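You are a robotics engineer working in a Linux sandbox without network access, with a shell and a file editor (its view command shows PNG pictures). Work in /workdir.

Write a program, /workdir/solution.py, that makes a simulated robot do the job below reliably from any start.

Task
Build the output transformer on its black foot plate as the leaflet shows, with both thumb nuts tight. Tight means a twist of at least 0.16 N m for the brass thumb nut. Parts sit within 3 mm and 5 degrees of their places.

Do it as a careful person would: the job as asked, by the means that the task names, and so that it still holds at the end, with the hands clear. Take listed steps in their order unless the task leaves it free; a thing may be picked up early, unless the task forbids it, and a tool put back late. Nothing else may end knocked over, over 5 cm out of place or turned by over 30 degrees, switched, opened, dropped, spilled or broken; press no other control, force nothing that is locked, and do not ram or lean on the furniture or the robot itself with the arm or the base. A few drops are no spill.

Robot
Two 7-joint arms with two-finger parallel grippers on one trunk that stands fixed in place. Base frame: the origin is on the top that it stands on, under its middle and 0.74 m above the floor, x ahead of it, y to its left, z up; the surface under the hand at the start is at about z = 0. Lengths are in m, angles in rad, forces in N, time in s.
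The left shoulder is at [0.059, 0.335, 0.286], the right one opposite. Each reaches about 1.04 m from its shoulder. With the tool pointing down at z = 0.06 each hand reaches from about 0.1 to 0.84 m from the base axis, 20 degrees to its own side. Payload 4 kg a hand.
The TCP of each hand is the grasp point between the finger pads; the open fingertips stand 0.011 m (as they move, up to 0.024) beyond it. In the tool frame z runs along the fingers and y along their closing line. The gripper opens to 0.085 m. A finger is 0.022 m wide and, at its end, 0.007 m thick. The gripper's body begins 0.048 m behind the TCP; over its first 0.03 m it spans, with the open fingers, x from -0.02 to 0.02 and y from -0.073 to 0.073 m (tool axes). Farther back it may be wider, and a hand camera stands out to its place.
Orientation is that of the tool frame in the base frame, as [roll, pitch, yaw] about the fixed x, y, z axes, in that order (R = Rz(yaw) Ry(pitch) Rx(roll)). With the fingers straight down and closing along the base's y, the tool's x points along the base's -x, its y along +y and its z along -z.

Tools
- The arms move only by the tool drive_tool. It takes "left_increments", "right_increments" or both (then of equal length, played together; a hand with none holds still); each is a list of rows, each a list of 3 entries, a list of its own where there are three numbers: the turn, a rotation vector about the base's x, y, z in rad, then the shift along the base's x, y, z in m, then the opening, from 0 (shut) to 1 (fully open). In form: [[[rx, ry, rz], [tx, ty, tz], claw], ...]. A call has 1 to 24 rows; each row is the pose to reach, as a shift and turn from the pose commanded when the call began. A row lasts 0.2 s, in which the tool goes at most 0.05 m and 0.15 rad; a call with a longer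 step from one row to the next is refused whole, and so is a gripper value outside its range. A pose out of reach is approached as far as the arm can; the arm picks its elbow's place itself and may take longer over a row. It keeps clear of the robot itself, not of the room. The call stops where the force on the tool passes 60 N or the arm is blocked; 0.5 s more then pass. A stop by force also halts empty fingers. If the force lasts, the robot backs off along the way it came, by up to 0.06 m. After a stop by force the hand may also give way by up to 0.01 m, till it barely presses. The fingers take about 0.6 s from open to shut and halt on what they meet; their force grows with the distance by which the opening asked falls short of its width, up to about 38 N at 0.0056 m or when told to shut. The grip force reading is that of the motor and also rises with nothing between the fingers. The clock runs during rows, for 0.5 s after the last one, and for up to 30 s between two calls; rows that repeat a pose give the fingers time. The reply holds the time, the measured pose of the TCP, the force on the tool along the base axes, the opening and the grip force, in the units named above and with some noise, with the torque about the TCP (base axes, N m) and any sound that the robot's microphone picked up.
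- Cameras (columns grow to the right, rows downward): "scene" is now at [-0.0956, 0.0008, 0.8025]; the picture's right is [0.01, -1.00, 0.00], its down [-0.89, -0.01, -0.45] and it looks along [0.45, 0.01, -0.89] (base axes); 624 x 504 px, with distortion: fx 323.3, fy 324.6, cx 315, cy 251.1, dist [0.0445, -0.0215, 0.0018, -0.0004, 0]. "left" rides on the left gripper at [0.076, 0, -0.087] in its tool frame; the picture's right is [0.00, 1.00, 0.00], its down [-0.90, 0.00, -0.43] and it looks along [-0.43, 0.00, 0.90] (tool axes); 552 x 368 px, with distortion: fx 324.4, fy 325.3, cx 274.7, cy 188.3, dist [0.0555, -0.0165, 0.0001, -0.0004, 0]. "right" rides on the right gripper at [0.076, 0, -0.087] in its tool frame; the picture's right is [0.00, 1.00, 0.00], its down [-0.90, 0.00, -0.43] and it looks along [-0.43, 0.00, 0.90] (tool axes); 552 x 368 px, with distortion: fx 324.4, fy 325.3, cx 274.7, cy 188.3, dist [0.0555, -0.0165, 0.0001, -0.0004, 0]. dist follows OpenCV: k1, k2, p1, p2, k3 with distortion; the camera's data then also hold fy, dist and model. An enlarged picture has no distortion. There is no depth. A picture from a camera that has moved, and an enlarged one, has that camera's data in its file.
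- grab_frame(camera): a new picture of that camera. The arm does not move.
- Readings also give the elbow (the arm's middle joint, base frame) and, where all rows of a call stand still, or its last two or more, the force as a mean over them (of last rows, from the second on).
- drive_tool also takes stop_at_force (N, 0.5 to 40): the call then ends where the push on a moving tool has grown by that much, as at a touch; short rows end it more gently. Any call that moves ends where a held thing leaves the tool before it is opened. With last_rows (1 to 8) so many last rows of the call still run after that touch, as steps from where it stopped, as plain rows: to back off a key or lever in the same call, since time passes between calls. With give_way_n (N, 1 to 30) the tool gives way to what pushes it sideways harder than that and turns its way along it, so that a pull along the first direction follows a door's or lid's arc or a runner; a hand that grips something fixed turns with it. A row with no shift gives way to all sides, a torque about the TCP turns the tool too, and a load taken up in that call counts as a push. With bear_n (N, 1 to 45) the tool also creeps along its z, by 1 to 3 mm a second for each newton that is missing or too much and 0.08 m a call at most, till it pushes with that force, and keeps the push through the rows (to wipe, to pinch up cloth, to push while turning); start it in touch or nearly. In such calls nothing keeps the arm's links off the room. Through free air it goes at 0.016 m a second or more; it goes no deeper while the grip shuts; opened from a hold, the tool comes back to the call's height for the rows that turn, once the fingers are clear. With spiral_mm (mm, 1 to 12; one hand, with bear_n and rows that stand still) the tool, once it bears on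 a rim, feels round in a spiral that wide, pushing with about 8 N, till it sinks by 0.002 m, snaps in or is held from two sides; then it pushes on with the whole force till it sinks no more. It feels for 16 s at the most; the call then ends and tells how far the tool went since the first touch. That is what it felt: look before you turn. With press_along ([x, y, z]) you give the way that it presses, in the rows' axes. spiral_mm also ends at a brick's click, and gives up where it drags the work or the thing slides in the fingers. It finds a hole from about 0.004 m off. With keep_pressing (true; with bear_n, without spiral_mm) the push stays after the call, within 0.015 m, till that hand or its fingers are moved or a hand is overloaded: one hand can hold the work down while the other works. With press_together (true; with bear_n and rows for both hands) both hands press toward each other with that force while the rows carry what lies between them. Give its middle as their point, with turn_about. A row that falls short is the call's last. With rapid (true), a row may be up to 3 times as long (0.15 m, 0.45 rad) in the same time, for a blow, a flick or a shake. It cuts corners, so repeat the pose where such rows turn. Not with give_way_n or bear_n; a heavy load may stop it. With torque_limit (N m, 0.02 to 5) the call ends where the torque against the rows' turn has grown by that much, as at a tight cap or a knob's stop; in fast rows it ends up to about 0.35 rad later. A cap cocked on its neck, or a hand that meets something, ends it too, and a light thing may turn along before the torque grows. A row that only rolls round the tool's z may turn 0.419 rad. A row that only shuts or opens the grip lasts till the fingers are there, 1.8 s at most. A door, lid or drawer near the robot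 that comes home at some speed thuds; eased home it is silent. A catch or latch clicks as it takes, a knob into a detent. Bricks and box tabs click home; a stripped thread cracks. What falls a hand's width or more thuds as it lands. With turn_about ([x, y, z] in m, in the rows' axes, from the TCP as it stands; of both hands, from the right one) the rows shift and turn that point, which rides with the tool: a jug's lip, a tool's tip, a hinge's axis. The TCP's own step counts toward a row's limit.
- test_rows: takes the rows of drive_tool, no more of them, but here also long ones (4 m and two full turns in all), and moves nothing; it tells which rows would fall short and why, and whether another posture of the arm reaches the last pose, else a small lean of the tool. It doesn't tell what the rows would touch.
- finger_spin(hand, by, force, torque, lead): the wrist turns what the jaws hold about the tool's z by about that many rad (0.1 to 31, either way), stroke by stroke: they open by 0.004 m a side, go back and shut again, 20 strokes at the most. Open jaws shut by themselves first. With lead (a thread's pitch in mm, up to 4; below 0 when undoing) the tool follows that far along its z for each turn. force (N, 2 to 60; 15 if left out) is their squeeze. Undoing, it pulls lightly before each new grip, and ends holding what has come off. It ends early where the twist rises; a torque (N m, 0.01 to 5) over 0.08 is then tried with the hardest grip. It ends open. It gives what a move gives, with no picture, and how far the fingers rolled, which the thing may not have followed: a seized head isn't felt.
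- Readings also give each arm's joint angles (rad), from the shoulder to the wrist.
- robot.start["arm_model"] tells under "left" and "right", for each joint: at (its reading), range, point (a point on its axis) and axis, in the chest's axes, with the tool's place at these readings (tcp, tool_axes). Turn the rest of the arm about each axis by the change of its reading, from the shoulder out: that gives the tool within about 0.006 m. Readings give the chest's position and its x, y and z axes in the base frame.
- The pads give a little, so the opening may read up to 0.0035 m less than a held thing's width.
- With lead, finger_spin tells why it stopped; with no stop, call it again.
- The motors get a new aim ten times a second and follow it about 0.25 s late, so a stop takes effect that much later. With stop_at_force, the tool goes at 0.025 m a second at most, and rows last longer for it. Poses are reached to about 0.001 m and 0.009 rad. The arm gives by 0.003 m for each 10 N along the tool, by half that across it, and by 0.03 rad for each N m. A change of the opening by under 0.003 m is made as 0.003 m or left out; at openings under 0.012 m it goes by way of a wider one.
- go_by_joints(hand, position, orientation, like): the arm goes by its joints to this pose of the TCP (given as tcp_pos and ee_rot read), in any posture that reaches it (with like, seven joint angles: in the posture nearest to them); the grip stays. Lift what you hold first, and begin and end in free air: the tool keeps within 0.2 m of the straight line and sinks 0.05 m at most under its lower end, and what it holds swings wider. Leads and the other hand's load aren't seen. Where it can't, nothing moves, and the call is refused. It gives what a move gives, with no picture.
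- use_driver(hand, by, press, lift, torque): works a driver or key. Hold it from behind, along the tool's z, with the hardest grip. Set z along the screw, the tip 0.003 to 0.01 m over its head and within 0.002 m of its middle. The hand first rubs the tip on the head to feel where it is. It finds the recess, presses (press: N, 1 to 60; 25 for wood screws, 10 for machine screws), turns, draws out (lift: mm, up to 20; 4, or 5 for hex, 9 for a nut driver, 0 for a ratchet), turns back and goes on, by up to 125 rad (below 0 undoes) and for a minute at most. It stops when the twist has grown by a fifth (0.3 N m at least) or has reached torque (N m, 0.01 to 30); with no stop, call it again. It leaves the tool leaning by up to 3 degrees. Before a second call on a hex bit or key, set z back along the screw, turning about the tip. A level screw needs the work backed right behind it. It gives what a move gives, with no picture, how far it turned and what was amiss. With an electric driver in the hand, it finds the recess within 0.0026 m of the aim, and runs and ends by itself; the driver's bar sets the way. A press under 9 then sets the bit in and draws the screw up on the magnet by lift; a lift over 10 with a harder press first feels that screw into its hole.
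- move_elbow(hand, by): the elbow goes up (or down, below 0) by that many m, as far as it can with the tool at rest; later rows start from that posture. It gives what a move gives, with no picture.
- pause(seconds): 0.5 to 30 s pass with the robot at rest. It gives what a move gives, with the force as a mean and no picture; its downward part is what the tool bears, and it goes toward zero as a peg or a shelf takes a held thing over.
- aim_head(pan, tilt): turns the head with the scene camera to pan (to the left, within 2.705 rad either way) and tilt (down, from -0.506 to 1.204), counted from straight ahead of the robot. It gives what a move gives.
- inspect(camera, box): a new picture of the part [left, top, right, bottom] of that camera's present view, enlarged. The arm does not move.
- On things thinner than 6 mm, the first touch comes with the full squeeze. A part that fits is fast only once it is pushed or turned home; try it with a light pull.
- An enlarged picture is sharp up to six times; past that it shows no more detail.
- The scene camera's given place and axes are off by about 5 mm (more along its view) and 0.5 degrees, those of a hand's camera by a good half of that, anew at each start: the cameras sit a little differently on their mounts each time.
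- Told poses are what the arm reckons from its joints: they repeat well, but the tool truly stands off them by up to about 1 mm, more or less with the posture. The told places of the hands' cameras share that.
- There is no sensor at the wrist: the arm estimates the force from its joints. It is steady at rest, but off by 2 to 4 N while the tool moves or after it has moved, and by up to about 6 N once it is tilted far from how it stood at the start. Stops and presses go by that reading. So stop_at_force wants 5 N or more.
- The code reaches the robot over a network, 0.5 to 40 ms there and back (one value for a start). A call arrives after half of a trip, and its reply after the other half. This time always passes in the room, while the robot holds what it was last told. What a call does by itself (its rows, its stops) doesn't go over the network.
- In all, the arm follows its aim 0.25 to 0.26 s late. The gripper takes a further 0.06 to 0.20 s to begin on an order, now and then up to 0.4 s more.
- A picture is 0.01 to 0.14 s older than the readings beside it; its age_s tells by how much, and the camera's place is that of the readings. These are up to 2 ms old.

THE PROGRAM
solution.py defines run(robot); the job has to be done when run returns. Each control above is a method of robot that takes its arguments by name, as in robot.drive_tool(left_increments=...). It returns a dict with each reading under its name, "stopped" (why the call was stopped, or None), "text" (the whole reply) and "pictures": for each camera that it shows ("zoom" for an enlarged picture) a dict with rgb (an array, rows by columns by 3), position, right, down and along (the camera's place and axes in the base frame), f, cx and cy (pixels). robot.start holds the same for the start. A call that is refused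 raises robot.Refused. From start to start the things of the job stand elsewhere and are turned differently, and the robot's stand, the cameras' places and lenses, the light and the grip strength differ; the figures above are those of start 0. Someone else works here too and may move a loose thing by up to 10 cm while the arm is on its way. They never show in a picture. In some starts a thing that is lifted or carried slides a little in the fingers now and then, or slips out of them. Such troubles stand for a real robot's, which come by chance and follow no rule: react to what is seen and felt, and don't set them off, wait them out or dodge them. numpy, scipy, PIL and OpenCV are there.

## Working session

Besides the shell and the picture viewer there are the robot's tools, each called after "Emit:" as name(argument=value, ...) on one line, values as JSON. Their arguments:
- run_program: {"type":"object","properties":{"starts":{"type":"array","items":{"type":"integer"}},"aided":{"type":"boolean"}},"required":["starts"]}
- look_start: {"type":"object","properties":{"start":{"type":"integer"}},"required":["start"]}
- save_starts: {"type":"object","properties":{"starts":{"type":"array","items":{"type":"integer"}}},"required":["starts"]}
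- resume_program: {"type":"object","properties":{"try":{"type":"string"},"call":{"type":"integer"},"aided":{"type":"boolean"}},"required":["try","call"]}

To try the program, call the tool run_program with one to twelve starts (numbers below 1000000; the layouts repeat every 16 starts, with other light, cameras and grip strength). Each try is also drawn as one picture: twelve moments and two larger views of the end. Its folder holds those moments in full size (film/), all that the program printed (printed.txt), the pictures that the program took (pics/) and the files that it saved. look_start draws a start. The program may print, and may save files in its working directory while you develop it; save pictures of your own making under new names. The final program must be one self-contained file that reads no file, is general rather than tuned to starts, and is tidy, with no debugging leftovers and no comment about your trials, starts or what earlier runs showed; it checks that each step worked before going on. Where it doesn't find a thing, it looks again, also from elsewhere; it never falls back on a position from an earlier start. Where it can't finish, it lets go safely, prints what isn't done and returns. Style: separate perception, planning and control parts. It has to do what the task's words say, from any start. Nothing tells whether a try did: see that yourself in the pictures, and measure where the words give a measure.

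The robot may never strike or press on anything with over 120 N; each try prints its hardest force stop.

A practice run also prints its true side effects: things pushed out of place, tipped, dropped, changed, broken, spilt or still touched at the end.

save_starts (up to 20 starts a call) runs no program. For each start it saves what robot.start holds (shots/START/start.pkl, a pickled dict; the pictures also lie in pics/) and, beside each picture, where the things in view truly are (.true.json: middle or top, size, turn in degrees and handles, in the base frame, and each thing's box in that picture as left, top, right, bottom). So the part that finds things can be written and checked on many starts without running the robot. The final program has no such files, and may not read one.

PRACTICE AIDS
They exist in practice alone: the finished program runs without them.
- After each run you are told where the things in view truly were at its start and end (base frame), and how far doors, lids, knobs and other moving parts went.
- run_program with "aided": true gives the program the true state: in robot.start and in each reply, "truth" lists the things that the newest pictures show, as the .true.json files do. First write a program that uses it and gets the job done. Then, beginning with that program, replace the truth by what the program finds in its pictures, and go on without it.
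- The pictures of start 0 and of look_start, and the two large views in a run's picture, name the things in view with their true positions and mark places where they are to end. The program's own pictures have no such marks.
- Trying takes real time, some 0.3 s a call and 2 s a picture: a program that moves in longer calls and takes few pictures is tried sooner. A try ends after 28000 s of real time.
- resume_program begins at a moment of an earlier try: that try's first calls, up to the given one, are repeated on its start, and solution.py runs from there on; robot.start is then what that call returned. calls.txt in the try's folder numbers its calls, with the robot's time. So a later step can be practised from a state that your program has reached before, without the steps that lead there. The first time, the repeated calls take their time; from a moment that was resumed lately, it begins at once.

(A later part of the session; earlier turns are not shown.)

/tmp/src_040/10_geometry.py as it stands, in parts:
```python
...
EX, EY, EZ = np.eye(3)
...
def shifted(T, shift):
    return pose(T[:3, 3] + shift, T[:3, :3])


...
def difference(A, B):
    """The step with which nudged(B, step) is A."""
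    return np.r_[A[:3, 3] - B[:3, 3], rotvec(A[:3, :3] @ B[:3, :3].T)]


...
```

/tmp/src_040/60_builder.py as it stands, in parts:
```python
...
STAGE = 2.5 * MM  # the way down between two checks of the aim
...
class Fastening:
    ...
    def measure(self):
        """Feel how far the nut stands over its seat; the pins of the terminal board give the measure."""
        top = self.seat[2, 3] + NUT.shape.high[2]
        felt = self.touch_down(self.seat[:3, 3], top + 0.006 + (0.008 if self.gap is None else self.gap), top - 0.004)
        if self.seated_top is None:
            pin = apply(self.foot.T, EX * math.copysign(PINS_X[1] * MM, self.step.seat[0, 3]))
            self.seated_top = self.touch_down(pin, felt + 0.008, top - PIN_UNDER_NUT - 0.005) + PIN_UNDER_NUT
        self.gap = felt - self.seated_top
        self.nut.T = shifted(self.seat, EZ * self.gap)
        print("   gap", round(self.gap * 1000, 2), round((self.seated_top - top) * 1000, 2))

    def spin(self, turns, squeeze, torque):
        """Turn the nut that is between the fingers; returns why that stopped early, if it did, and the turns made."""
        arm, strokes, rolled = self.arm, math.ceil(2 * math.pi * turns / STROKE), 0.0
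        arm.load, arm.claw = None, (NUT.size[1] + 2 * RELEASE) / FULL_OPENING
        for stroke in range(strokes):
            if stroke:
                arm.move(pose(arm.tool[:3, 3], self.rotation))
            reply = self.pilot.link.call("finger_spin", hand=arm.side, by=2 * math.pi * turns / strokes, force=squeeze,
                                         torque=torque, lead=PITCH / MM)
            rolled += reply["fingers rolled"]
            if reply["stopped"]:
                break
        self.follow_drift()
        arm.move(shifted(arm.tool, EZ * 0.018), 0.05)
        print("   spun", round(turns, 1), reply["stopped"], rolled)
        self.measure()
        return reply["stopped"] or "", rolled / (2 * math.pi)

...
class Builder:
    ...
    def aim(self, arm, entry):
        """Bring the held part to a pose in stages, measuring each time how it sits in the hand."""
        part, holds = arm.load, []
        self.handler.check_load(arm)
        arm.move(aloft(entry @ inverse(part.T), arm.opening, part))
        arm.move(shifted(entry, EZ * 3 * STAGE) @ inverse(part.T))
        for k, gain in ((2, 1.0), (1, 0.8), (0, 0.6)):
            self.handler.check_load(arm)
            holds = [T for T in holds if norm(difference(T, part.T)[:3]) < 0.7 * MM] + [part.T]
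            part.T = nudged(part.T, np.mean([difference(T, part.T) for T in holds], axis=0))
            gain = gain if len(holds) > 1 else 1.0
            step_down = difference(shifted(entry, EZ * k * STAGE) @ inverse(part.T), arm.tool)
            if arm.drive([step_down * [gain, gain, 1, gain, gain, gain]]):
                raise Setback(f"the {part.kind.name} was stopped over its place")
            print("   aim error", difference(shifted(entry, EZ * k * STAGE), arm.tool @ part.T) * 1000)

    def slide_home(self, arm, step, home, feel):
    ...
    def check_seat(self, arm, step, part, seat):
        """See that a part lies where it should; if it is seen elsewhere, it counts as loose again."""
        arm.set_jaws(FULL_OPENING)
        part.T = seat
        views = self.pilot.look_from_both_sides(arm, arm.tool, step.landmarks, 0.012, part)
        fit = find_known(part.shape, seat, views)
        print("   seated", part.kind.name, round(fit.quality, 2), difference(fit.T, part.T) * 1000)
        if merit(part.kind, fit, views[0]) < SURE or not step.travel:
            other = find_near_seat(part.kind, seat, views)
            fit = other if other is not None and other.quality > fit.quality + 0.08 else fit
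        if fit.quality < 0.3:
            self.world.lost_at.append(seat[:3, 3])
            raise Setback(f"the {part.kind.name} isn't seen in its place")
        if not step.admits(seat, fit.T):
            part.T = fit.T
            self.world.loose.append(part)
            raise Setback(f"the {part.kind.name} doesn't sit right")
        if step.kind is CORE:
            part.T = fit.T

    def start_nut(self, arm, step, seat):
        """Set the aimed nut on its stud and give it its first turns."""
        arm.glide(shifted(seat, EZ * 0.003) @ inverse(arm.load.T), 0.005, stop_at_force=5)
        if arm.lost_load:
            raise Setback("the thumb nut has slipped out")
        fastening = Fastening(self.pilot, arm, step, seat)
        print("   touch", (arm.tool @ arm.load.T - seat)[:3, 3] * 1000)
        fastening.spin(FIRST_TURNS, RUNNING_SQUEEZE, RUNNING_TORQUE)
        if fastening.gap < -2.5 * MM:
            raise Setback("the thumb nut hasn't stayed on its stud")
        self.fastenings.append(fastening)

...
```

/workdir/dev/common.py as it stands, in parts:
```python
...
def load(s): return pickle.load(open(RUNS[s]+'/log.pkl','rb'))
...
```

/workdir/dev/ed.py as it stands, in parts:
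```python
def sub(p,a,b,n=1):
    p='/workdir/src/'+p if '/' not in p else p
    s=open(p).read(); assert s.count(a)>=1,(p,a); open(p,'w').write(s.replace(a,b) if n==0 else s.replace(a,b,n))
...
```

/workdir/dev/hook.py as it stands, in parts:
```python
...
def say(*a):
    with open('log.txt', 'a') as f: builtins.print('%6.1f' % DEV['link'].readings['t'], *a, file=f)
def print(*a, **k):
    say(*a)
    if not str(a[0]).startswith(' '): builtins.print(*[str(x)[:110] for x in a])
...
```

View /workdir/runs/040_start34/film.png

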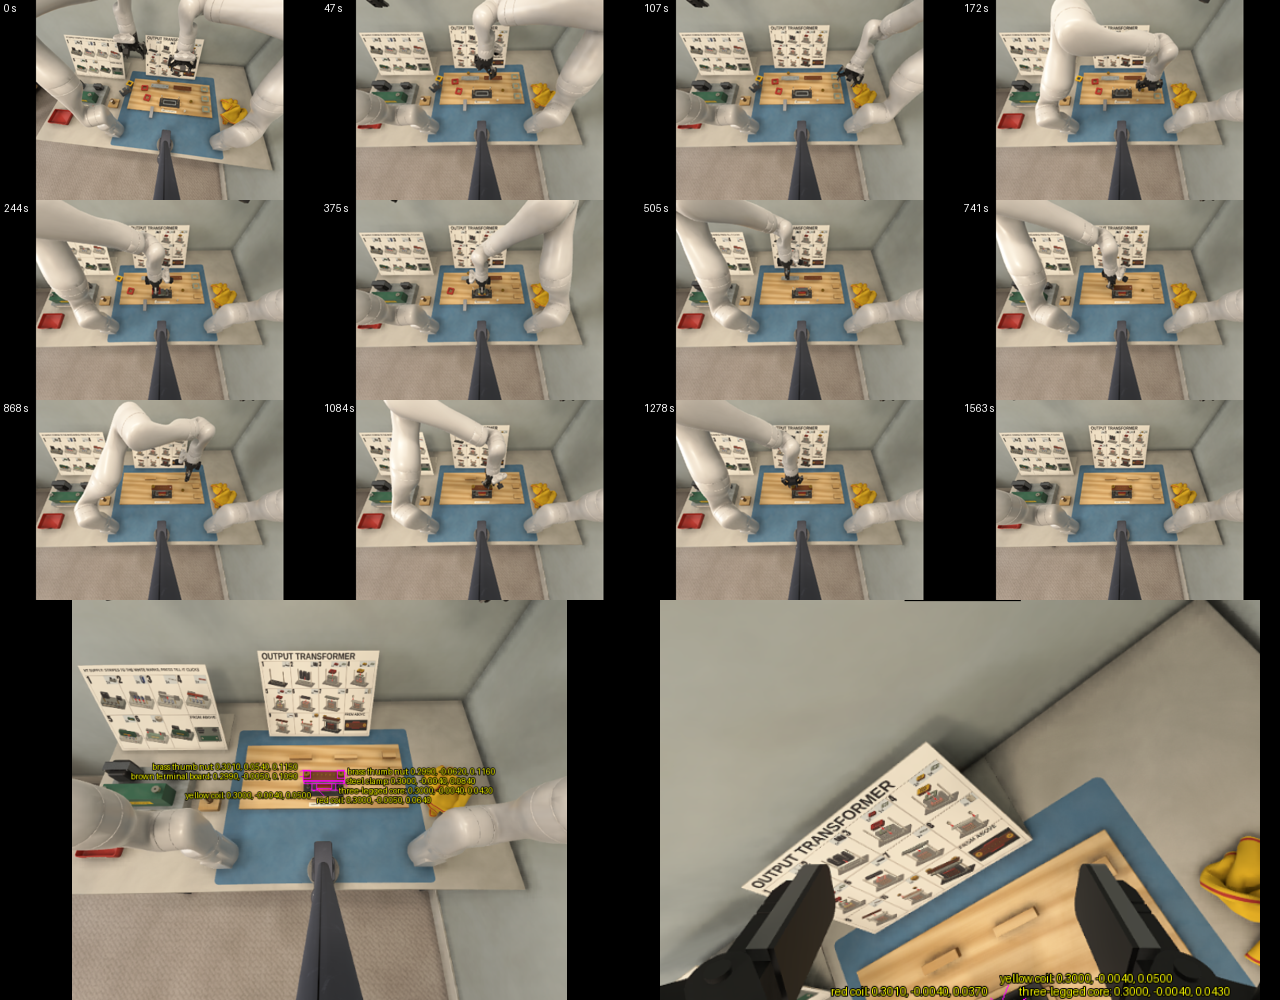

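```bash
cd /workdir && cat dev/hook.py | head -90; grep -n -B14 -A12 "Setback" runs/040_start34/log.txt | cut -c1-190 | tail -60
```

```text
# ---- development hooks (not part of the final program)
import pickle, time, traceback, os
np.set_printoptions(precision=2, suppress=True, linewidth=200)
DEV = dict(n=0, fits=[], t0=time.time(), link=None, truth={})
def _draw(view, shape, T, text):
    w = 480; s = w / view.rgb.shape[1]
    im = cv2.resize(np.clip(view.rgb, 0, 255).astype(np.uint8), None, fx=s, fy=s, interpolation=cv2.INTER_AREA)
    if T is not None:
        for u in outline(view, shape, T)[1]:
            cv2.circle(im, tuple(np.round(((u + .5) * s - .5) * 16).astype(int).tolist()), 10, (255, 0, 255), -1, cv2.LINE_AA, 4)
    cv2.putText(im, text, (2, 12), 0, .42, (0, 0, 0), 3); cv2.putText(im, text, (2, 12), 0, .42, (255, 255, 255), 1)
    os.makedirs('fits', exist_ok=True); cv2.imwrite('fits/%03d.jpg' % DEV['n'], im[..., ::-1]); DEV['n'] += 1
import builtins
def say(*a):
    with open('log.txt', 'a') as f: builtins.print('%6.1f' % DEV['link'].readings['t'], *a, file=f)
def print(*a, **k):
    say(*a)
    if not str(a[0]).startswith(' '): builtins.print(*[str(x)[:110] for x in a])
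_depth = [0]
def _wrap_fit(name, get):
    f = globals()[name]
    def g(*a, **k):
        _depth[0] += 1; t = time.time()
        try: r = f(*a, **k)
        finally: _depth[0] -= 1
        if not _depth[0]:
            shape, T0, views = get(a)
            n0 = DEV['n']; os.makedirs('args', exist_ok=True)
            with open('args/%03d.pkl' % n0, 'wb') as fh: _P(fh).dump((name, a, k, r))
            for v in views[:4]: _draw(v, shape, T0 if r is None else r.T, '%d %s q%.2f' % (DEV['n'], name, -1 if r is None else r.quality))
            if r is None: say('  ', name, '#%d' % n0, None)
            else: say('  ', name, '#%d' % n0, 'q%.2f' % r.quality + ('' if r.merit is None else ' m%.2f' % r.merit), 'at', r.T[:3, 3] * 1e3, 'moved', difference(r.T, T0) * 1e3, '%.1fs' % (time.time() - t))
        return r
    globals()[name] = g
_wrap_fit('refine', lambda a: (a[0], a[1], a[2]))
_wrap_fit('locate', lambda a: (a[0], a[1][len(a[1]) // 2], a[2]))
_wrap_fit('follow', lambda a: (a[0].shape, a[1], a[2][:1]))
_wrap_fit('find_known', lambda a: (a[0], a[1], a[2]))
_wrap_fit('find_near_seat', lambda a: (a[0].shape, a[1], a[2]))
_wrap_fit('find_on_stack', lambda a: (a[0].shape, a[2].foot.T, a[1]))
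_pick = pick_out
def pick_out(sights, world, *a):
    _depth[0] += 1; t = time.time(); before = list(world.loose)
    try: _pick(sights, world, *a)
    finally: _depth[0] -= 1
    say('   pick_out', a[:2], len(sights), '%.1fs' % (time.time() - t), [(p.kind.name, (p.T[:3, 3] * 1e3).round().tolist(), round(math.degrees(math.acos(min(1, p.T[2, 2]))))) for p in world.loose if p not in before], 'missing', [k.name for k in world.missing()])
_forget = forget_moved
def forget_moved(views, world):
    _depth[0] += 1; before = list(world.loose)
    try: _forget(views, world)
    finally: _depth[0] -= 1
    say('   forgot', [(p.kind.name, (p.T[:3, 3] * 1e3).round().tolist()) for p in before if p not in world.loose])
_wrap_fit('find_in_hand', lambda a: (a[0].shape, a[1], a[2]))
_call = Link.call
def _logged(self, name, **k):
    DEV['link'] = self; DEV['calls'] = DEV.get('calls', 0) + 1
    q0 = self.readings.get(str(k.get('hand')) + '_joint angles')
    try: r = _call(self, name, **k)
    except Setback:
        say('   REFUSED', name, q0, {a: np.array(b) for a, b in k.items()}); DEV['calls'] -= 1; raise
    if name == 'finger_spin': say('   SPIN', k['hand'][0], 'q3,7', np.array(q0)[[2, 6]], '->', np.array(r[k['hand'] + '_joint angles'])[[2, 6]], 'elbow', np.array(r[k['hand'] + '_elbow']), 'strokes', r['strokes'], r['fingers rolled'], np.array(r[k['hand'] + '_tcp_pos']) * 1e3, r['stopped'] or '')
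    for t in r.get('truth', []): DEV['truth'][(t['name'], tuple(t['centre']))] = t
    if name in ('drive_tool', 'go_by_joints', 'finger_spin'):
        h = k.get('hand') or ('left' if 'left_increments' in k else 'right')
        opts = {a: b for a, b in k.items() if a in ('stop_at_force', 'bear_n', 'spiral_mm')}
        if name != 'finger_spin' and r['stopped'] or opts or VERBOSE or (name == 'drive_tool' and abs(r[h + '_joint angles'][2]) > .7):
            say('     [%d]' % DEV['calls'], name, h[0], opts or '', np.array(r[h + '_tcp_pos']) * 1e3, 'F', r[h + '_ft_force'], 'w', r[h + '_grip_width'], np.array(r[h + '_joint angles']) if VERBOSE or abs(r[h + '_joint angles'][2]) > .25 else 'q3 %.2f' % r[h + '_joint angles'][2], r['stopped'] or '')
    return r
Link.call = _logged
_plan = Planner.plan
def _plan_logged(self, arms, part, goals, lean, shunned):
    t = time.time(); g = _plan(self, arms, part, goals, lean, shunned)
    say('   plan', part.kind.name, len(goals), None if g is None else (g.arm.side, 'cost %.2f' % g.cost, 'tilt %.0f' % math.degrees(tilt_of(g.tool)), 'yaw %.0f' % math.degrees(heading(g.tool)), 'open %.0f' % (g.opening * 1e3), (inverse(g.tool) @ part.T)[:3, 3] * 1e3), '%.1fs' % (time.time() - t))
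    return g
Planner.plan = _plan_logged
_init = Setback.__init__
def _setback(self, *a):
    _init(self, *a); say('!! SETBACK', *a)
Setback.__init__ = _setback
VERBOSE = False
_CONST = {n: v for n, v in list(globals().items()) if isinstance(v, (Kind, Shape))}
View.__getstate__ = lambda self: {**self.__dict__, 'cache': {}}
View.__copy__ = lambda self: (lambda v: (v.__dict__.update(self.__dict__), v)[1])(View.__new__(View))
class _P(pickle.Pickler):
    def persistent_id(self, o):
        if isinstance(o, Step): return ('step', STEPS.index(o))
        if isinstance(o, (Kind, Shape)):
            for n, v in _CONST.items():
113- 245.7    find_known #87 q0.87 at [300.51  -4.61  42.97] moved [ 0.36  0.36  0.27  3.1   1.11 -0.05] 1.4s
114- 245.7    find_in_hand #89 q0.80 at [-0.56  0.96 17.41] moved [ 0.09  0.44 -0.44  0.43 -1.17  0.55] 0.8s
115- 248.4    find_in_hand #90 q0.80 at [-0.77  0.53 17.54] moved [-0.21 -0.43  0.14 -0.43  0.69  2.47] 0.3s
116- 249.5    aim error [-0.51 -0.66 -0.48  2.31 -3.12 -0.19]
--
179- 372.4    aim error [-0.11  0.57  0.02  3.82  4.47 -9.53]
180- 372.4    find_in_hand #130 q0.81 at [ 0.01  0.29 15.46] moved [-0.13  0.07  0.15  0.35  0.59  0.77] 0.4s
181- 373.5    aim error [ 0.07  0.7   1.27 -3.35  4.3  -0.25]
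182- 375.2      [277] drive_tool r {'stop_at_force': 7} [301.3  -4.9  80.8] F [-0.1, -1.2, 0.5] w 0.0481 q3 -0.05 
183- 375.9      [278] drive_tool r {'stop_at_force': 7} [300.4  -4.6  79.6] F [0.3, -1.1, 0.6] w 0.0481 q3 -0.05 
184- 382.9    find_known #131 q0.74 at [299.81  -5.34  57.22] moved [-0.54 -0.24  0.52 -0.15 -2.67 -0.24] 0.5s
185- 382.9    seated washer 0.74 [-0.54 -0.24  0.52 -0.15 -2.67 -0.24]
186- 382.9 STEP 6 red coil 286
187- 392.8    follow #133 None
188- 395.6    follow #134 None
189- 398.6    follow #135 None
190- 401.3    follow #136 None
191- 404.1    follow #137 None
192- 404.1 !! SETBACK the red coil isn't where it was seen
193: 404.1 Setback: the red coil isn't where it was seen
194- 406.2 STEP 6 red coil 300
195- 408.6    refine #138 q0.95 at [359.94  -4.79  -0.11] moved [ 0.03 -0.02 -0.02  0.32 -0.28  0.17] 0.6s
196- 408.6    forgot []
197- 408.6    pick_out (0, 0.88) 9 7.0s [('red coil', [326.0, 233.0, 14.0], 0)] missing []
198- 420.2    follow #142 q0.89 m1.19 at [325.83 232.22  14.5 ] moved [-0.05 -0.39  0.   -0.77  0.82 -2.8 ] 0.4s
199- 421.8    follow #143 q0.81 m1.08 at [326.02 232.09  14.5 ] moved [ 0.19 -0.13  0.    0.9  -0.48  0.78] 0.6s
200- 421.8    follow #144 q0.84 m1.12 at [325.93 232.16  14.5 ] moved [-0.09  0.06  0.   -0.54  0.45 -0.45] 0.7s
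201- 421.8    pick_out (1, 0.82) 9 0.5s [] missing []
202- 421.8    plan red coil 1 ('right', 'cost 0.19', 'tilt 0', 'yaw 168', 'open 60', array([-0. ,  0. , 17.3])) 1.3s
203- 430.9    follow #145 q0.81 m1.07 at [326.4  231.71  14.5 ] moved [ 0.47 -0.44  0.   -0.4  -0.23  1.78] 0.2s
204- 430.9    plan red coil 1 ('right', 'cost 0.12', 'tilt 0', 'yaw 168', 'open 60', array([-0. ,  0. , 17.3])) 0.2s
205- 432.6    follow #146 q0.80 m1.06 at [326.28 231.62  14.5 ] moved [-0.12 -0.09  0.    1.2   1.55  1.5 ] 0.3s
--
293- 616.6    follow #207 q0.98 m1.08 at [ 244.94 -118.78   17.  ] moved [-0.11  0.29  0.    0.58 -0.4  -0.  ] 1.6s
294- 616.6    follow #208 q0.97 m1.08 at [ 245.04 -118.86   17.  ] moved [ 0.11 -0.08  0.   -0.26  0.64  0.  ] 1.9s
295- 621.2      [478] drive_tool r {'stop_at_force': 9} [ 245.4 -119.7   34.8] F [0.5, -0.5, 1.6] w 0.0265 q3 -0.01 
296- 624.6    find_in_hand #209 q0.97 at [-0.19  0.14 18.24] moved [ 0.23  0.14 -0.46 -2.57  2.22  0.01] 0.1s
297- 626.9    find_known #210 q0.77 at [300.75  -4.41   1.17] moved [ 0.84  0.42  1.26  4.05 -2.97 -2.64] 1.3s
298- 626.9    find_in_hand #212 q0.84 at [ 0.18  1.1  18.41] moved [  0.37   0.96   0.16 -10.22   2.14   0.04] 0.2s
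299- 629.3    find_in_hand #213 q0.96 at [-0.15  0.14 18.36] moved [-0.33 -0.96 -0.04 11.9  -2.6  -0.03] 0.6s
300- 630.2    aim error [-0.26  0.22 -0.83 -1.64  1.64  7.37]
301- 630.2    find_in_hand #214 q0.97 at [-0.    0.35 18.36] moved [ 0.14  0.21 -0.01  1.21 -0.34 -0.  ] 0.6s
302- 631.2    aim error [ 0.44  0.21  0.27 -2.19  1.31 -1.64]
303- 631.2    find_in_hand #215 q0.91 at [-0.15  0.6  18.21] moved [-0.07  0.35 -0.15 -3.07 -0.67  0.  ] 0.5s
304- 632.2    aim error [-0.26 -0.17 -0.18 -1.14  1.35 -1.63]
305- 634.2      [496] drive_tool r {'stop_at_force': 7} [300.6 -62.3 142. ] F [-1.4, -1.6, 0.4] w 0.014 q3 -0.03 stopped in row 6 (right hand): the force on the tool changed by as much as wa
306- 634.2 !! SETBACK the spacer doesn't go home
307: 634.2 Setback: the spacer doesn't go home
308- 635.5 STEP 10 spacer 497
309- 638.2    find_known #216 q0.79 at [300.01  -4.54   0.7 ] moved [ 0.11  0.29  0.79  2.62 -0.8   0.15] 0.8s
310- 638.2    find_in_hand #218 q0.96 at [ 0.24  0.71 18.12] moved [ 0.34  0.35 -0.19  2.86  0.82 -0.  ] 0.4s
311- 640.6    find_in_hand #219 q0.90 at [ 0.09  0.65 18.39] moved [-0.15 -0.07  0.27 -4.2  -1.83 -0.  ] 0.6s
312- 641.6    aim error [ 0.42  0.72  0.62 -3.39 -8.05 10.16]
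313- 641.6    find_in_hand #220 q0.97 at [ 0.26  0.22 18.2 ] moved [ 0.17 -0.43 -0.19  0.51  0.89  0.  ] 0.5s
314- 642.5    aim error [ 0.12 -0.89 -0.48 -3.07  1.76 -0.85]
315- 642.5    find_in_hand #221 q0.93 at [-0.25  0.61 18.53] moved [-0.42  0.17  0.24 -1.35  0.32  0.  ] 0.4s
316- 643.5    aim error [-0.49  0.42  0.19  6.94  2.22  1.17]
317- 645.2      [511] drive_tool r {'stop_at_force': 7} [300.3 -62.5 139. ] F [-0.6, -0.9, 1.3] w 0.014 q3 -0.05 
318- 646.9      [512] drive_tool r {'stop_at_force': 12} [300.4 -62.4 115.4] F [-0.2, -0.9, 3.8] w 0.014 q3 -0.05 
319- 653.2    find_known #222 q0.94 at [299.58 -62.47  97.14] moved [-0.41  0.37 -0.39 -1.6   2.06  0.05] 0.4s
```

```bash
cd /workdir && cat src/20_models.py; head -20 src/10_geometry.py; ls src; cat build.sh
```

```text
# ======================================================================================
# Models of the kit, the bench and the hand (slabs and depths in mm)
# ======================================================================================

STUD_X = 58
STUD_TOP = 118
PINS_X = range(-35, 36, 14)
PITCH = 1.0 * MM
LIP_HEIGHT = 6 * MM
BOARD_TOP = 9

# The foot plate's frame lies on the table under its middle, x along the line of the studs.
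FOOT = Shape(
    [Slab(150, 70, 9, 15)]
    + [Slab(94.8, 5, 15, 20, y=s * 14.9) for s in SIDES] + [Slab(5, 24.8, 15, 20, x=s * 44.9) for s in SIDES]
    + [Slab(126, 13, 9, 15, y=s * 41.5, outlined=False) for s in SIDES]
    + [Slab(13, 46, 9, 15, x=s * 81.5, outlined=False) for s in SIDES]
    + [cylinder(11, 15, 20, x=s * STUD_X, outlined=False) for s in SIDES]
    + [cylinder(5.85, 20, STUD_TOP - 2, x=s * STUD_X, rims=()) for s in SIDES]
    + [cylinder(3.9, STUD_TOP - 2, STUD_TOP, x=s * STUD_X, rims=(1,)) for s in SIDES], step=2.5)

# The kit board's frame lies on the table under its middle, x to the right and y away from the robot.
BOARD = Shape([Slab(620, 280, 0, BOARD_TOP)], step=8)
BOARD_BULK = Shape([Slab(619, 279, 0, BOARD_TOP - 1.5, outlined=False)], step=100)
FOOT_POCKET = pose([0, -60 * MM, 0])
BEYOND_MAT = Shape([Slab(76, 76, 0, 20, x=-415, y=-110), cylinder(36, 0, 66, x=-415, y=-110),
                    Slab(600, 1200, 0, 135, x=-785), Slab(270, 1200, 0, 45, x=520)], step=20)
WALL = Shape([Slab(400, 3000, 0, 2000, x=860, outlined=False)], step=500)

LEAFLET = Shape([Slab(420, 297, -2, 0, y=148.5), Slab(420, 20, -16, -2, y=10, outlined=False)], step=10)
LEAFLET_LEAN, LEAFLET_FOOT = 1.035, 13 * MM
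TABLE = Shape([Slab(3000, 3000, -100, 0, outlined=False)], step=500)
MAST_FOOT = Shape([Slab(140, 52, 0, 110, x=2), cylinder(104, 0, 20)], step=10)
MAST = Shape([*MAST_FOOT.solids, Slab(70, 50, 110, 650, x=-10)], step=10)
ARM_FOOT = Shape([cylinder(94, 0, 290)], step=10)
ARM_BASE = Shape([*ARM_FOOT.solids, cylinder(130, 220, 350)], step=10)

UPRIGHT, ON_END, ON_SIDE, INVERTED = np.eye(3), rot(EY * math.pi / 2), rot(EX * math.pi / 2), rot(EX * math.pi)

# Colours as log(red / green), log(green / blue) and how far they may stray with the light.
GREY, RED, YELLOW, BROWN = (0.03, 0.1, 0.27), (0.95, 0.15, 0.45), (0.25, 1.1, 0.5), (0.44, 0.3, 0.28)


class Kind:
    """A sort of part. Its frame lies in its middle, x along its length and z up as it is built in.

    closings: the axes along which the jaws can close on it
    depths:   the most and the least that the fingertips may reach past its middle
    rests:    the ways it can lie, each with the number of quarter turns that then stand it upright
    lean:     how far the tool may lean while it is built in
    clarity:  the share of its edges that a good picture shows
    marks:    of a plate, what tells one of its faces from the other
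    """

    def __init__(self, name, colour, shape, closings, depths, rests,
                 lean=0.3, two_faced=True, turned=False, clarity=0.9, marks=None):
        self.name, self.colour, self.shape, self.closings, self.rests = name, colour, shape, closings, rests
        self.depths = np.linspace(*depths, min(7, 1 + round((depths[0] - depths[1]) / 1.5))) * MM
        self.lean, self.turned, self.clarity, self.marks = lean, turned, clarity, marks
        self.size = shape.high - shape.low
        spins = [rot(EZ * a) for a in np.radians(np.arange(0, 360, 15 if turned else 180))]
        faces = [UPRIGHT, INVERTED] if two_faced else [UPRIGHT]
        self.symmetries = [pose(rotation=spin @ face) for face in faces for spin in spins]

    def turns_left(self, T):
        """How many quarter turns a part that lies like this is from upright."""
        ups = np.array([S[:3, :3].T @ T[2, :3] for S in self.symmetries])
        return max(self.rests, key=lambda rest: (ups @ rest[0][2]).max())[1]

    def nearest(self, T, other):
        """Of the poses that look the same as T, the one most like another."""
        alike = max((T @ S for S in self.symmetries), key=lambda P: np.trace(P[:3, :3].T @ other[:3, :3]))
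        return pose(T[:3, 3], swing(other[:3, 2], alike[:3, 2]) @ other[:3, :3]) if self.turned else alike

    def squared(self, rotation, normal=EZ):
        """The nearest orientation in which it lies flat against a surface with that normal."""
        up = normal @ rotation
        axis = np.eye(3)[np.abs(up).argmax()]
        if self.turned and not axis[2]:
            axis = unit(up * [1, 1, 0])
        return swing(rotation @ axis * np.sign(axis @ up), normal) @ rotation

    def height(self, rotation):
        """How high its middle lies over a level surface."""
        return float(-(self.shape.skin @ rotation[2]).min())


BOBBIN = Shape([Slab(54, 48, 4, 5.5, 5), Slab(52, 46, -4, 4, 5, outlined=False), Slab(54, 48, -5.5, -4, 5)],
               [Slab(29.2, 25.2, -5.5, 5.5)])
STUD_HOLES = [cylinder(6.9, -2, 2, x=s * STUD_X) for s in SIDES]
INNER_LIPS = Shape([Slab(80, 33.5, -8, -2, outlined=False)], [Slab(90, 26.5, -8, -2, rims=(-1,))])
PIN_HEADS = Shape([cylinder(4.2, 7.6, 8, x=x, rims=(1,)) for x in PINS_X], step=1.5)

CORE = Kind("core", GREY,
            Shape([Slab(84, 24, -28, -14), Slab(28, 24, -14, 28)] + [Slab(14, 24, -14, 28, x=s * 35) for s in SIDES]),
            (EY, EZ), (4, -14), [(UPRIGHT, 0), (ON_END, 1), (ON_SIDE, 2), (INVERTED, 2)], two_faced=False)
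WASHER = Kind("washer", GREY, Shape([Slab(54, 48, -1, 1, 5)], [Slab(29.2, 25.2, -1, 1)]),
              (EY, EX), (5, -0.6), [(UPRIGHT, 0)], clarity=0.84)
RED_COIL, YELLOW_COIL = (Kind(name, colour, BOBBIN, (EY, EX), (4, -2), [(UPRIGHT, 0), (ON_END, 1), (ON_SIDE, 1)], clarity=0.75)
                         for name, colour in (("red coil", RED), ("yellow coil", YELLOW)))
BAR = Kind("core bar", GREY, Shape([Slab(84, 24, -7, 7)]), (EY, EZ), (5, -4), [(UPRIGHT, 0), (ON_END, 1), (ON_SIDE, 2)])
CLAMP = Kind("clamp", GREY,
             Shape([Slab(140, 34, -2, 2, 3)], STUD_HOLES, 2.5, ribs=[Slab(80, 3.5, -8, -2, y=s * 15, rims=(-1,)) for s in SIDES]),
             (EY,), (6.5, 2), [(UPRIGHT, 0)], two_faced=False, clarity=0.85, marks=INNER_LIPS)
SPACER = Kind("spacer", GREY, Shape([cylinder(14, -8, 8)], [cylinder(6.8, -8, 8)], 1.0),
              (EY,), (6, -1.5), [(UPRIGHT, 0), (ON_SIDE, 1)], turned=True)
TERMINAL = Kind("terminal board", BROWN,
                Shape([Slab(140, 36, -2, 2, 3)] + [cylinder(5, 2, 8, x=x, outlined=False) for x in PINS_X], STUD_HOLES, 2.5),
                (EY,), (7.5, 0.4), [(UPRIGHT, 0)], two_faced=False, marks=PIN_HEADS)
NUT = Kind("thumb nut", YELLOW, Shape([cylinder(23.2, -3, 7), cylinder(12, -7, -3)], [cylinder(6.5, -7, 7)], 1.2, 0.45),
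           (EY,), (6, -1.5), [(UPRIGHT, 0), (ON_SIDE, 1), (INVERTED, 2)],
           lean=0.05, two_faced=False, turned=True, clarity=0.8)
SPIN_DEPTHS = np.array([-1, -2.5]) * MM  # for turning a nut, with the fingertips clear of the terminal pins

# The wooden stands on the kit board: what each is for, its shape and its place.
STANDS = ([(WASHER, Shape([Slab(50, 34, BOARD_TOP, 23)]), pose([0.262, y, 0])) for y in (-0.085, 0, 0.085)]
          + [(kind, Shape([Slab(90, 18, BOARD_TOP, 23)]), pose([x, 0.075, 0])) for kind, x in ((CLAMP, -0.09), (TERMINAL, 0.09))])


class Step:
    """A step of the leaflet: the part, its middle over the foot plate, and the top of what it is slid on to."""

    def __init__(self, kind, height, guide_top, x=0):
        self.kind = kind
        self.seat = pose([x * MM, 0, height * MM])
        self.travel = max(0.0, (guide_top - height) * MM - kind.shape.low[2]) if guide_top else 0.0
        self.tolerance = np.array([1.6, 1.0, 3, 50, 50, 25] if kind is BAR else [2.4, 2.4, 3, 70, 70, 70]) / 1000

    @property
    def landmarks(self):
        """Groups of points to look at when aiming, in the foot plate's frame."""
        if self.kind in (SPACER, NUT):
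            return [self.seat[:3, 3] * EX + grid([0], [0], [STUD_TOP - 20, STUD_TOP]) * MM]
        if self.kind in (CLAMP, TERMINAL):
            return [grid([s * STUD_X], [0], [STUD_TOP - 20, STUD_TOP]) * MM for s in SIDES]
        if self.kind is CORE:
            return [grid([-STUD_X, STUD_X], [-25, 25], [15, 20]) * MM]
        if self.kind is BAR:
            return [grid([-STUD_X, STUD_X], [-15, 15], [60, STUD_TOP]) * MM]
        return [grid([-42, 42], [-12, 12], [50, 71]) * MM]

    def admits(self, seat, T):
        """Whether a part at the pose T counts as being in its seat."""
        off = inverse(seat) @ self.kind.nearest(T, seat)
        return bool((np.abs(difference(off, np.eye(4))) < self.tolerance).all())


STEPS = [Step(CORE, 43, 20),
         Step(WASHER, 30.1, 71), Step(RED_COIL, 36.9, 71),
         Step(WASHER, 43.5, 71), Step(YELLOW_COIL, 50.2, 71),
         Step(WASHER, 56.8, 71), Step(RED_COIL, 63.5, 71),
         Step(BAR, 78, None), Step(CLAMP, 87, STUD_TOP),
         *(Step(SPACER, 97, STUD_TOP, s * STUD_X) for s in SIDES),
         Step(TERMINAL, 107, STUD_TOP),
         *(Step(NUT, 116, STUD_TOP, s * STUD_X) for s in SIDES)]

FULL_OPENING = 0.085
PAD_WIDTH = 22 * MM
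PAD_GIVE = 2 * MM  # a held part's edges that sink into the pads can't be seen
PALM = Shape([Slab(40, 146, -95, -47), cylinder(76, -140, -93), Slab(24, 40, -122, -79, x=-42),
              Slab(37, 32, -116, -79, x=80), Slab(125, 90, -175, -138, 20, x=18)], step=6)


def fingertip(opening):
    """How far the fingertips stand beyond the TCP: they swing on an arc as they close."""
    return (24.6 - 55 * (1 - math.sqrt(1 - ((opening / MM / 2 - 4.5) / 57.15) ** 2))) * MM


@functools.cache
def _fingers(opening_mm):
    half, tip = opening_mm / 2, fingertip(opening_mm * MM) / MM
    slabs = [Slab(PAD_WIDTH / MM, 7, tip - 37.5, tip, y=s * (half + 3.5)) for s in SIDES]
    slabs += [Slab(15, 6, tip - 38, tip - 6, y=s * (half + 10)) for s in SIDES]
    slabs += [Slab(36, 32, -47, tip - 37.5, y=s * (half + 16)) for s in SIDES]
    return Shape(slabs, step=3)


def fingers(opening):
    return _fingers(round(min(opening, FULL_OPENING) / MM))
import collections
import contextlib
import copy
import functools
import itertools
import math
import re

import cv2
import numpy as np
from scipy.optimize import least_squares
from scipy.spatial.transform import Rotation

MM = 0.001
EX, EY, EZ = np.eye(3)
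SIDES = (-1, 1)


# ======================================================================================
# Geometry: poses are 4 x 4 matrices, lengths are in metres
10_geometry.py
20_models.py
30_vision.py
35_world.py
37_survey.py
40_kinematics.py
45_planner.py
50_arm.py
55_pilot.py
60_builder.py
#!/bin/bash
# build.sh [extra files]: concatenates src/*.py (and extras) into solution.py
cd /workdir; cat src/*.py "$@" > solution.py; python -m py_compile solution.py && wc -l solution.py
```

```bash
cd /workdir && cat src/37_survey.py; cat dev/drop.py
```

```text
# ======================================================================================
# Perception: searching the bench
# ======================================================================================

BENCH = spread(0.02, 0.02, 0.02, 0.05)


def find_board(view):
    places = grid(np.arange(0.2, 0.56, 0.07), np.arange(-0.35, 0.36, 0.07), np.arange(-0.3, 0.31, 0.05) - math.pi / 2)
    fit = locate(BOARD, [pose([x, y, 0], rot(EZ * a)) for x, y, a in places], [view],
                 spread(0.02, 0.006, 0.01, 0.05), 0.04, 0.006, 10, 0.003)
    return on_table(fit.T) if fit is not None and fit.quality > 0.5 else None


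def find_leaflets(view, board):
    """The leaflets that lean behind the board and beside it."""
    fits = []
    for x in np.arange(-0.75, 0.2, 0.15):
        guesses = [board @ pose([x, 0.16, LEAFLET_FOOT], rot(EZ * a) @ rot(EX * LEAFLET_LEAN))
                   for a in np.arange(-0.3, 0.31, 0.03)]
        fits.append(locate(LEAFLET, guesses, [view], np.array([0.02, 0.02, 0.002, 0.01, 0.01, 0.05]), 0.09, 0.006, 2, 0.003))
    found = []
    for fit in sorted(filter(None, fits), key=lambda fit: -fit.quality):
        if fit.quality > 0.6 and all(norm(fit.T[:3, 3] - T[:3, 3]) > 0.35 for T in found):
            found.append(fit.T)
    return found


def find_foot(view, expected, reach):
    guesses = [nudged(expected, np.r_[EZ * z, EZ * a]) for z in (-0.006, 0, 0.006) for a in (-0.025, 0, 0.025)]
    fit = locate(FOOT, guesses, [view], BENCH, reach, keep=3, finest=0.5 * MM)
    return fit if fit is not None and fit.quality > 0.5 else None


class Patch:
    """A level rectangle of the bench, given by its frame and half its sides."""

    def __init__(self, T, half):
        self.T, self.half = T, np.array(half)
        self.middle = T[:3, 3]
        self.corners = apply(T, grid(SIDES, SIDES, [0]) * [*half, 0])

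    def split(self, columns, rows):
        half = self.half / [columns, rows]
        middles = (2 * grid(range(columns), range(rows)) + 1) * half - self.half
        return [Patch(self.T @ pose([x, y, 0]), half) for x, y in middles]

    def distance(self, point):
        """How far beyond its nearest side a point lies; negative within."""
        return float((np.abs(apply(inverse(self.T), point)[:2]) - self.half).max())


def leads(kind, sights, world, thoroughness):
    """Poses at which a part may lie, each with the view that suggests it: on its stand, then the likeliest first."""
    cell, found = np.clip(kind.shape.reach / 16, 1.2 * MM, 2.5 * MM), []
    stands = [world.board.T @ T for owner, _, T in STANDS if owner is kind]
    for view, windows in sights:
        for window in windows:
            ground = np.mean([world.ground(corner) for corner in window.corners])
            guesses = [lying(kind, R, window.middle, ground) for R in attitudes(kind, thoroughness)]
            scored = search(view, kind.shape, guesses, window.half.max() + 0.008, cell, 3, kind.colour, 0.4 * kind.shape.reach)
            for T in (T for T in stands if window.distance(T[:3, 3]) <= 0):
                on_stand = search(view, kind.shape, [world.rest(kind, T[:3, :3], T[:3, 3])], 0.008, cell, 1, kind.colour)
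                scored += [(score + 1, P) for score, P in on_stand]
            found += [(score, T, view) for score, T in scored]
    for _, T, view in sorted(found, key=lambda lead: -lead[0]):
        height = world.rest(kind, T[:3, :3], T[:3, 3])[2, 3]
        yield pose(view.on_plane(view.project(T[:3, 3]), height), T[:3, :3]), view


def pick_out(sights, world, thoroughness, least, decoys):
    """Add missing parts of at least that merit to the world, from views given with the windows to search in them."""
    sights = [(view.without(world.blockers()), windows) for view, windows in sights]
    doubtful = []
    for kind in sorted(world.missing(), key=lambda kind: kind.colour is GREY):
        tried = [decoy for decoy in decoys if decoy.kind is kind]
        for T, view in leads(kind, sights, world, thoroughness if kind.turned else min(thoroughness, 1)):
            if not world.missing()[kind] or len(tried) > len(decoys) + (16, 10, 4)[thoroughness]:
                break
            if taken(Part(kind, T), tried + world.loose, 0.5):
                continue
            tried.append(Part(kind, T))
            fit = follow(kind, T, [view], world, 0.012, thoroughness)
            if fit is not None and fit.merit > least:
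                part = Part(kind, fit.T, fit.merit < CERTAIN)
                doubtful.append((fit.merit - 0.2 * taken(part, [world.clutter], 0.5), part))
                if doubtful[-1][0] > CERTAIN and not taken(part, world.built + world.loose):
                    world.loose.append(part)
    for worth, part in sorted(doubtful, key=lambda item: -item[0]):
        if worth > least and world.missing()[part.kind] and not taken(part, world.built + world.loose + world.bases):
            world.loose.append(part)


def find_on_stack(kind, views, world):
    """A part that lies on what is built, or leans against it; None if the views don't agree on one."""
    cell, fits = np.clip(kind.shape.reach / 16, 1.2 * MM, 2.5 * MM), []
    for view, height in itertools.product(views, np.arange(0.025, 0.13, 0.025)):
        guesses = [pose(apply(world.foot.T, EZ * height), R) for R in attitudes(kind, 2)]
        for _, T in search(view, kind.shape, guesses, 0.1, cell, 6, kind.colour, 0.3 * kind.shape.reach):
            alone = refine(kind.shape, T, [view], spread(0.01, 0.015, 0.2, 0.2), 2.5 * cell)
            if merit(kind, alone, view) > POSSIBLE and not taken(Part(kind, alone.T), world.built + world.loose, 0.4):
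                fits.append(refine(kind.shape, alone.T, views, LOOSE, 3 * MM))
    for fit in fits:
        fit.merit = np.median([merit(kind, fit, view) for view in views])
    free = [fit for fit in fits if fit.merit > LIKELY and not taken(Part(kind, fit.T), world.built + world.loose)]
    return max(free, key=lambda fit: fit.merit, default=None)


def taken(part, others, share=0.15):
    """Whether a part would have to lie inside one of the others by that share of its bulk, or in its very place."""
    return any((other.shape.distance(apply(inverse(other.T) @ part.T, part.shape.inside)) < 0).mean() > share
               or (other.shape is part.shape and norm(part.T[:3, 3] - other.T[:3, 3]) < max(part.kind.size[2] / 2, 4 * MM))
               for other in others)


def forget_moved(views, world):
    """Drop those loose parts from the world that the views ought to show and don't."""
    for part in list(world.loose):
        shown = [view.without(world.blockers(part)) for view in views if view.frames(view.project(part.T[:3, 3]), 20)]
        view = max(shown, key=lambda view: share_shown(part.shape, part.T, view), default=None)
        if view is not None and share_shown(part.shape, part.T, view) > 0.8:
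            if follow(part.kind, part.T, [view], world, 0.008, 0) is None:
                world.loose.remove(part)

# ---- practice: let go of parts on purpose, to try the recovery
START = int(os.getcwd().rsplit('start', 1)[1].split('_')[0].split('/')[0])
# step index: (where, along the studs, across) in mm from the stack's middle or from where the part was taken
DROPS = {
    0: {1: ('stack', 10, 20), 2: ('stack', 25, -10), 8: ('here', 0, -45)},
    2: {2: ('stack', -50, 5), 7: ('stack', 5, 8), 11: ('here', 10, -40)},
    3: {1: ('here', -70, 0), 4: ('stack', 0, 0), 8: ('stack', 10, 15)},
    5: {0: ('stack', 20, 30), 9: ('stack', 30, 0), 11: ('stack', -15, -20)},
    9: {3: ('here', 0, 12), 6: ('stack', 15, 30), 12: ('stack', -20, 5)},
    11: {5: ('stack', -30, -5), 8: ('stack', -30, -40), 13: ('stack', 70, 15)},
    12: {7: ('stack', -20, -30), 10: ('stack', 0, 30), 11: ('here', 40, 10)},
    13: {3: ('here', 70, 30), 8: ('here', 30, 12), 12: ('here', 20, 20), 13: ('stack', 0, 40)},
}[START % 16]
_build_in = Builder.build_in
def _dropping(self, arm, step, feel):
    if STEPS.index(step) not in DROPS: return _build_in(self, arm, step, feel)
    part = arm.load
    reference, seat = self.reference(step)
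    placing = next(self.planner.placings(arm, arm.joints, part, part.T, arm.load_width, [reference.T @ seat], part.kind.lean), None)
    if placing is None: return False
    where, x, y = DROPS.pop(STEPS.index(step))
    tool = aloft(placing.T @ inverse(part.T), arm.opening, part) if where == 'stack' else arm.tool
    if where == 'stack': tool = shifted(tool, (self.world.foot.T - placing.T)[:3, 3] * [1, 1, 0])
    self.pilot.approach(arm, shifted(tool, self.world.foot.T[:3, :3] @ [x * MM, y * MM, 0]))
    arm.set_jaws(arm.load_width + 0.02); self.pilot.link.call('pause', seconds=1); arm.set_jaws(0)
    print('DROP', part.kind.name, where, x, y)
    raise Setback('dropped on purpose')
Builder.build_in = _dropping
```

```bash
cd /workdir && cat > /tmp/e.py <<'EOF'
exec(open('/workdir/dev/ed.py').read())
f='src/60_builder.py'
sub(f,'''        print("   gap", round(self.gap * 1000, 2), round((self.seated_top - top) * 1000, 2))\n''','')
sub(f,'''        print("   spun", round(turns, 1), reply["stopped"], rolled)\n''','')
sub(f,'''            print("   aim error", difference(shifted(entry, EZ * k * STAGE), arm.tool @ part.T) * 1000)\n''','')
sub(f,'''        print("   seated", part.kind.name, round(fit.quality, 2), difference(fit.T, part.T) * 1000)\n''','')
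sub(f,'''        print("   touch", (arm.tool @ arm.load.T - seat)[:3, 3] * 1000)\n''','')
EOF
python /tmp/e.py; grep -n "print" src/*.py; sed -n 90,200p dev/hook.py
```

```text
src/60_builder.py:294:                print(f"Setback: {setback}")
src/60_builder.py:478:        print("The transformer is built and both thumb nuts are tight.")
src/60_builder.py:480:        print(f"Not finished ({trouble}): {builder.undone()}.")
src/60_builder.py:484:        print(f"The hands couldn't be drawn clear ({trouble}).")
            for n, v in _CONST.items():
                if v is o: return ('c', n)
                if isinstance(v, Kind) and v.shape is o: return ('s', n)
        if o is DEV['link'].robot: return ('robot', '')
        if isinstance(o, np.ndarray) and o.dtype == np.float32 and o.ndim == 3 and o.shape[2] == 3 and o.shape[0] > 300: return ('png', cv2.imencode('.png', np.clip(o + .5, 0, 255).astype(np.uint8))[1].tobytes())
        if isinstance(o, np.ndarray) and o.dtype == np.float32 and o.ndim == 2 and o.shape[0] > 300: return ('png', cv2.imencode('.png', o.astype(np.uint8))[1].tobytes())
        if isinstance(o, type) and globals().get(o.__name__) is o and o.__module__ == Kind.__module__: return ('t', o.__name__)
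class _U(pickle.Unpickler):
    def persistent_load(self, k):
        if k[0] == 'png': return cv2.imdecode(np.frombuffer(k[1], np.uint8), -1).astype(np.float32)
        return STEPS[k[1]] if k[0] == 'step' else DEV['robot'] if k[0] == 'robot' else globals()[k[1]].shape if k[0] == 's' else globals()[k[1]]
def save_state(b, tag):
    with open('state_%s_%d.pkl' % (tag, DEV['calls']), 'wb') as f: _P(f).dump(b)
def load_state(robot, path):
    DEV['robot'] = robot; b = _U(open(path, 'rb')).load(); b.world.__dict__.setdefault('lost_at', []); DEV['link'] = b.pilot.link; b.pilot.link.readings = robot.start; DEV['calls'] = int(path[:-4].split('_')[-1])
    return b

def _staged(name):
    f = getattr(Builder, name)
    def g(self, *a):
        tag = STEPS.index(a[0]) if a else 14
        say('STEP', tag, a[0].kind.name if a else name, DEV['calls']); save_state(self, tag)
        return f(self, *a)
    setattr(Builder, name, g)
_staged('advance'); _staged('fasten')
_run = run
RESUME = None
def run(robot):
    try:
        if RESUME and robot.start['t'] > 0:
            DEV['robot'] = robot
            b = load_state(robot, min(RESUME, key=lambda p: abs(_U(open(p, 'rb')).load().pilot.link.readings['t'] - robot.start['t'])))
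            try: b.build()
            except Setback as e: print('gave up', e)
            b.stand_down()
        else: _run(robot)
    except Exception:
        say(traceback.format_exc()); print(traceback.format_exc().splitlines()[-1])
    print('sim %.0f s, real %.0f s' % (DEV['link'].readings['t'], time.time() - DEV['t0']))
_build = Builder.build
def _build_logged(self):
    try: _build(self)
    except Setback: raise
    except Exception: say(traceback.format_exc()); raise
Builder.build = _build_logged
```

```bash
cd /workdir && cat >> dev/hook.py <<'EOF'
def _after(cls, name, tell):
    f = getattr(cls, name)
    def g(self, *a):
        r = f(self, *a); say('  ', name, *tell(self, r, *a)); return r
    setattr(cls, name, g)
_after(Fastening, 'measure', lambda s, r: ['gap %.2f' % (s.gap * 1e3)])
_after(Fastening, 'spin', lambda s, r, turns, *a: ['%.1f' % turns, a, r])
_after(Fastening, 'tighten', lambda s, r: ['sank %.2f' % (r * 1e3), s.tight])
_after(Builder, 'aim', lambda s, r, arm, entry: [difference(entry, arm.tool @ arm.load.T) * 1e3])
EOF
./build.sh dev/hook.py; df -h /workdir | tail -1; du -sh runs; for s in 32 33 34 35 36 37 38 39; do echo "== $s"; grep "SPIN.*[a-z]\{5\}.*[a-z]\{4\} [a-z]" runs/040_start$s/log.txt | tail -4 | sed 's/.*\] //' | cut -c1-150; done
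```

```text
2641 solution.py
/dev/vda        252G   12G   70G  15% /
11G	runs
== 32
== 33
== 34
== 35
== 36
== 37
== 38
== 39
```

```bash
cd /workdir && for s in 32 33 34 35 36 37 38 39; do echo "== $s"; sed -n '/STEP 14/,$p' runs/040_start$s/log.txt | grep -A2 " spun 2" | grep "spun\|gap" | sed 's/^ *[0-9.]* *//' | cut -c1-130 | paste - - ; done
```

```text
== 32
spun 2.6 None 16.373	gap 0.6 -2.13
spun 2 None 12.565	gap 0.0 -2.13
spun 2 None 12.565	spun 2 None 12.565
gap 0.1 -2.13	
== 33
spun 2.7 None 16.982	gap 0.4 -0.79
spun 2.9 None 18.206999999999997	gap 0.5 -1.47
spun 2 None 12.565	gap 0.0 -1.47
spun 2 None 12.565	gap 0.5 -0.79
spun 2 None 12.565	gap 0.1 -1.47
== 34
spun 2.5 None 15.708	spun 2.9 None 18.206999999999997
gap 0.5 -1.8	spun 2 None 12.565
gap 0.0 -1.8	spun 2 None 12.565
gap 0.2 -1.51	spun 2 None 12.565
gap 0.1 -1.8	
== 35
spun 2.6 None 16.373	gap 0.7 -2.09
spun 2.9 None 18.206999999999997	gap 0.8 -2.83
spun 2 None 12.565	gap 0.2 -2.83
spun 2 None 12.565	gap 0.1 -2.09
spun 2 None 12.565	gap 0.4 -2.83
== 36
spun 2.9 None 18.206999999999997	gap 0.5 -1.48
spun 2.9 None 18.206999999999997	gap 0.6 -1.6
spun 2 None 12.565	gap 0.2 -1.6
spun 2 None 12.565	gap 0.2 -1.48
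spun 2 None 12.565	gap 0.7 -1.6
== 37
spun 2.8 None 17.591	gap 0.5 -2.67
spun 2.8 None 17.591	gap 0.6 -1.88
spun 2 None 12.565	gap 0.2 -1.88
spun 2 None 12.565	gap 0.7 -2.67
spun 2 None 12.565	gap 0.0 -1.88
== 38
spun 2 None 12.565	gap 0.5 -2.75
spun 2 None 12.565	gap 0.2 -2.44
spun 2 None 12.565	gap 0.4 -2.75
== 39
spun 2.8 None 17.591	gap 0.5 -2.44
spun 2.7 None 16.982	gap 0.8 -2.49
spun 2 None 12.565	gap 0.4 -2.49
spun 2 None 12.565	gap 0.2 -2.44
spun 2 None 12.565	gap 0.5 -2.49
```

```bash
cd /workdir && pkill -f synth.py; rm -rf runs/00[0-9]_* runs/01[0-9]_*/args runs/01[0-9]_*/fits 2>/dev/null; cp -r src /tmp/src_041
```

```text
(no output)
```

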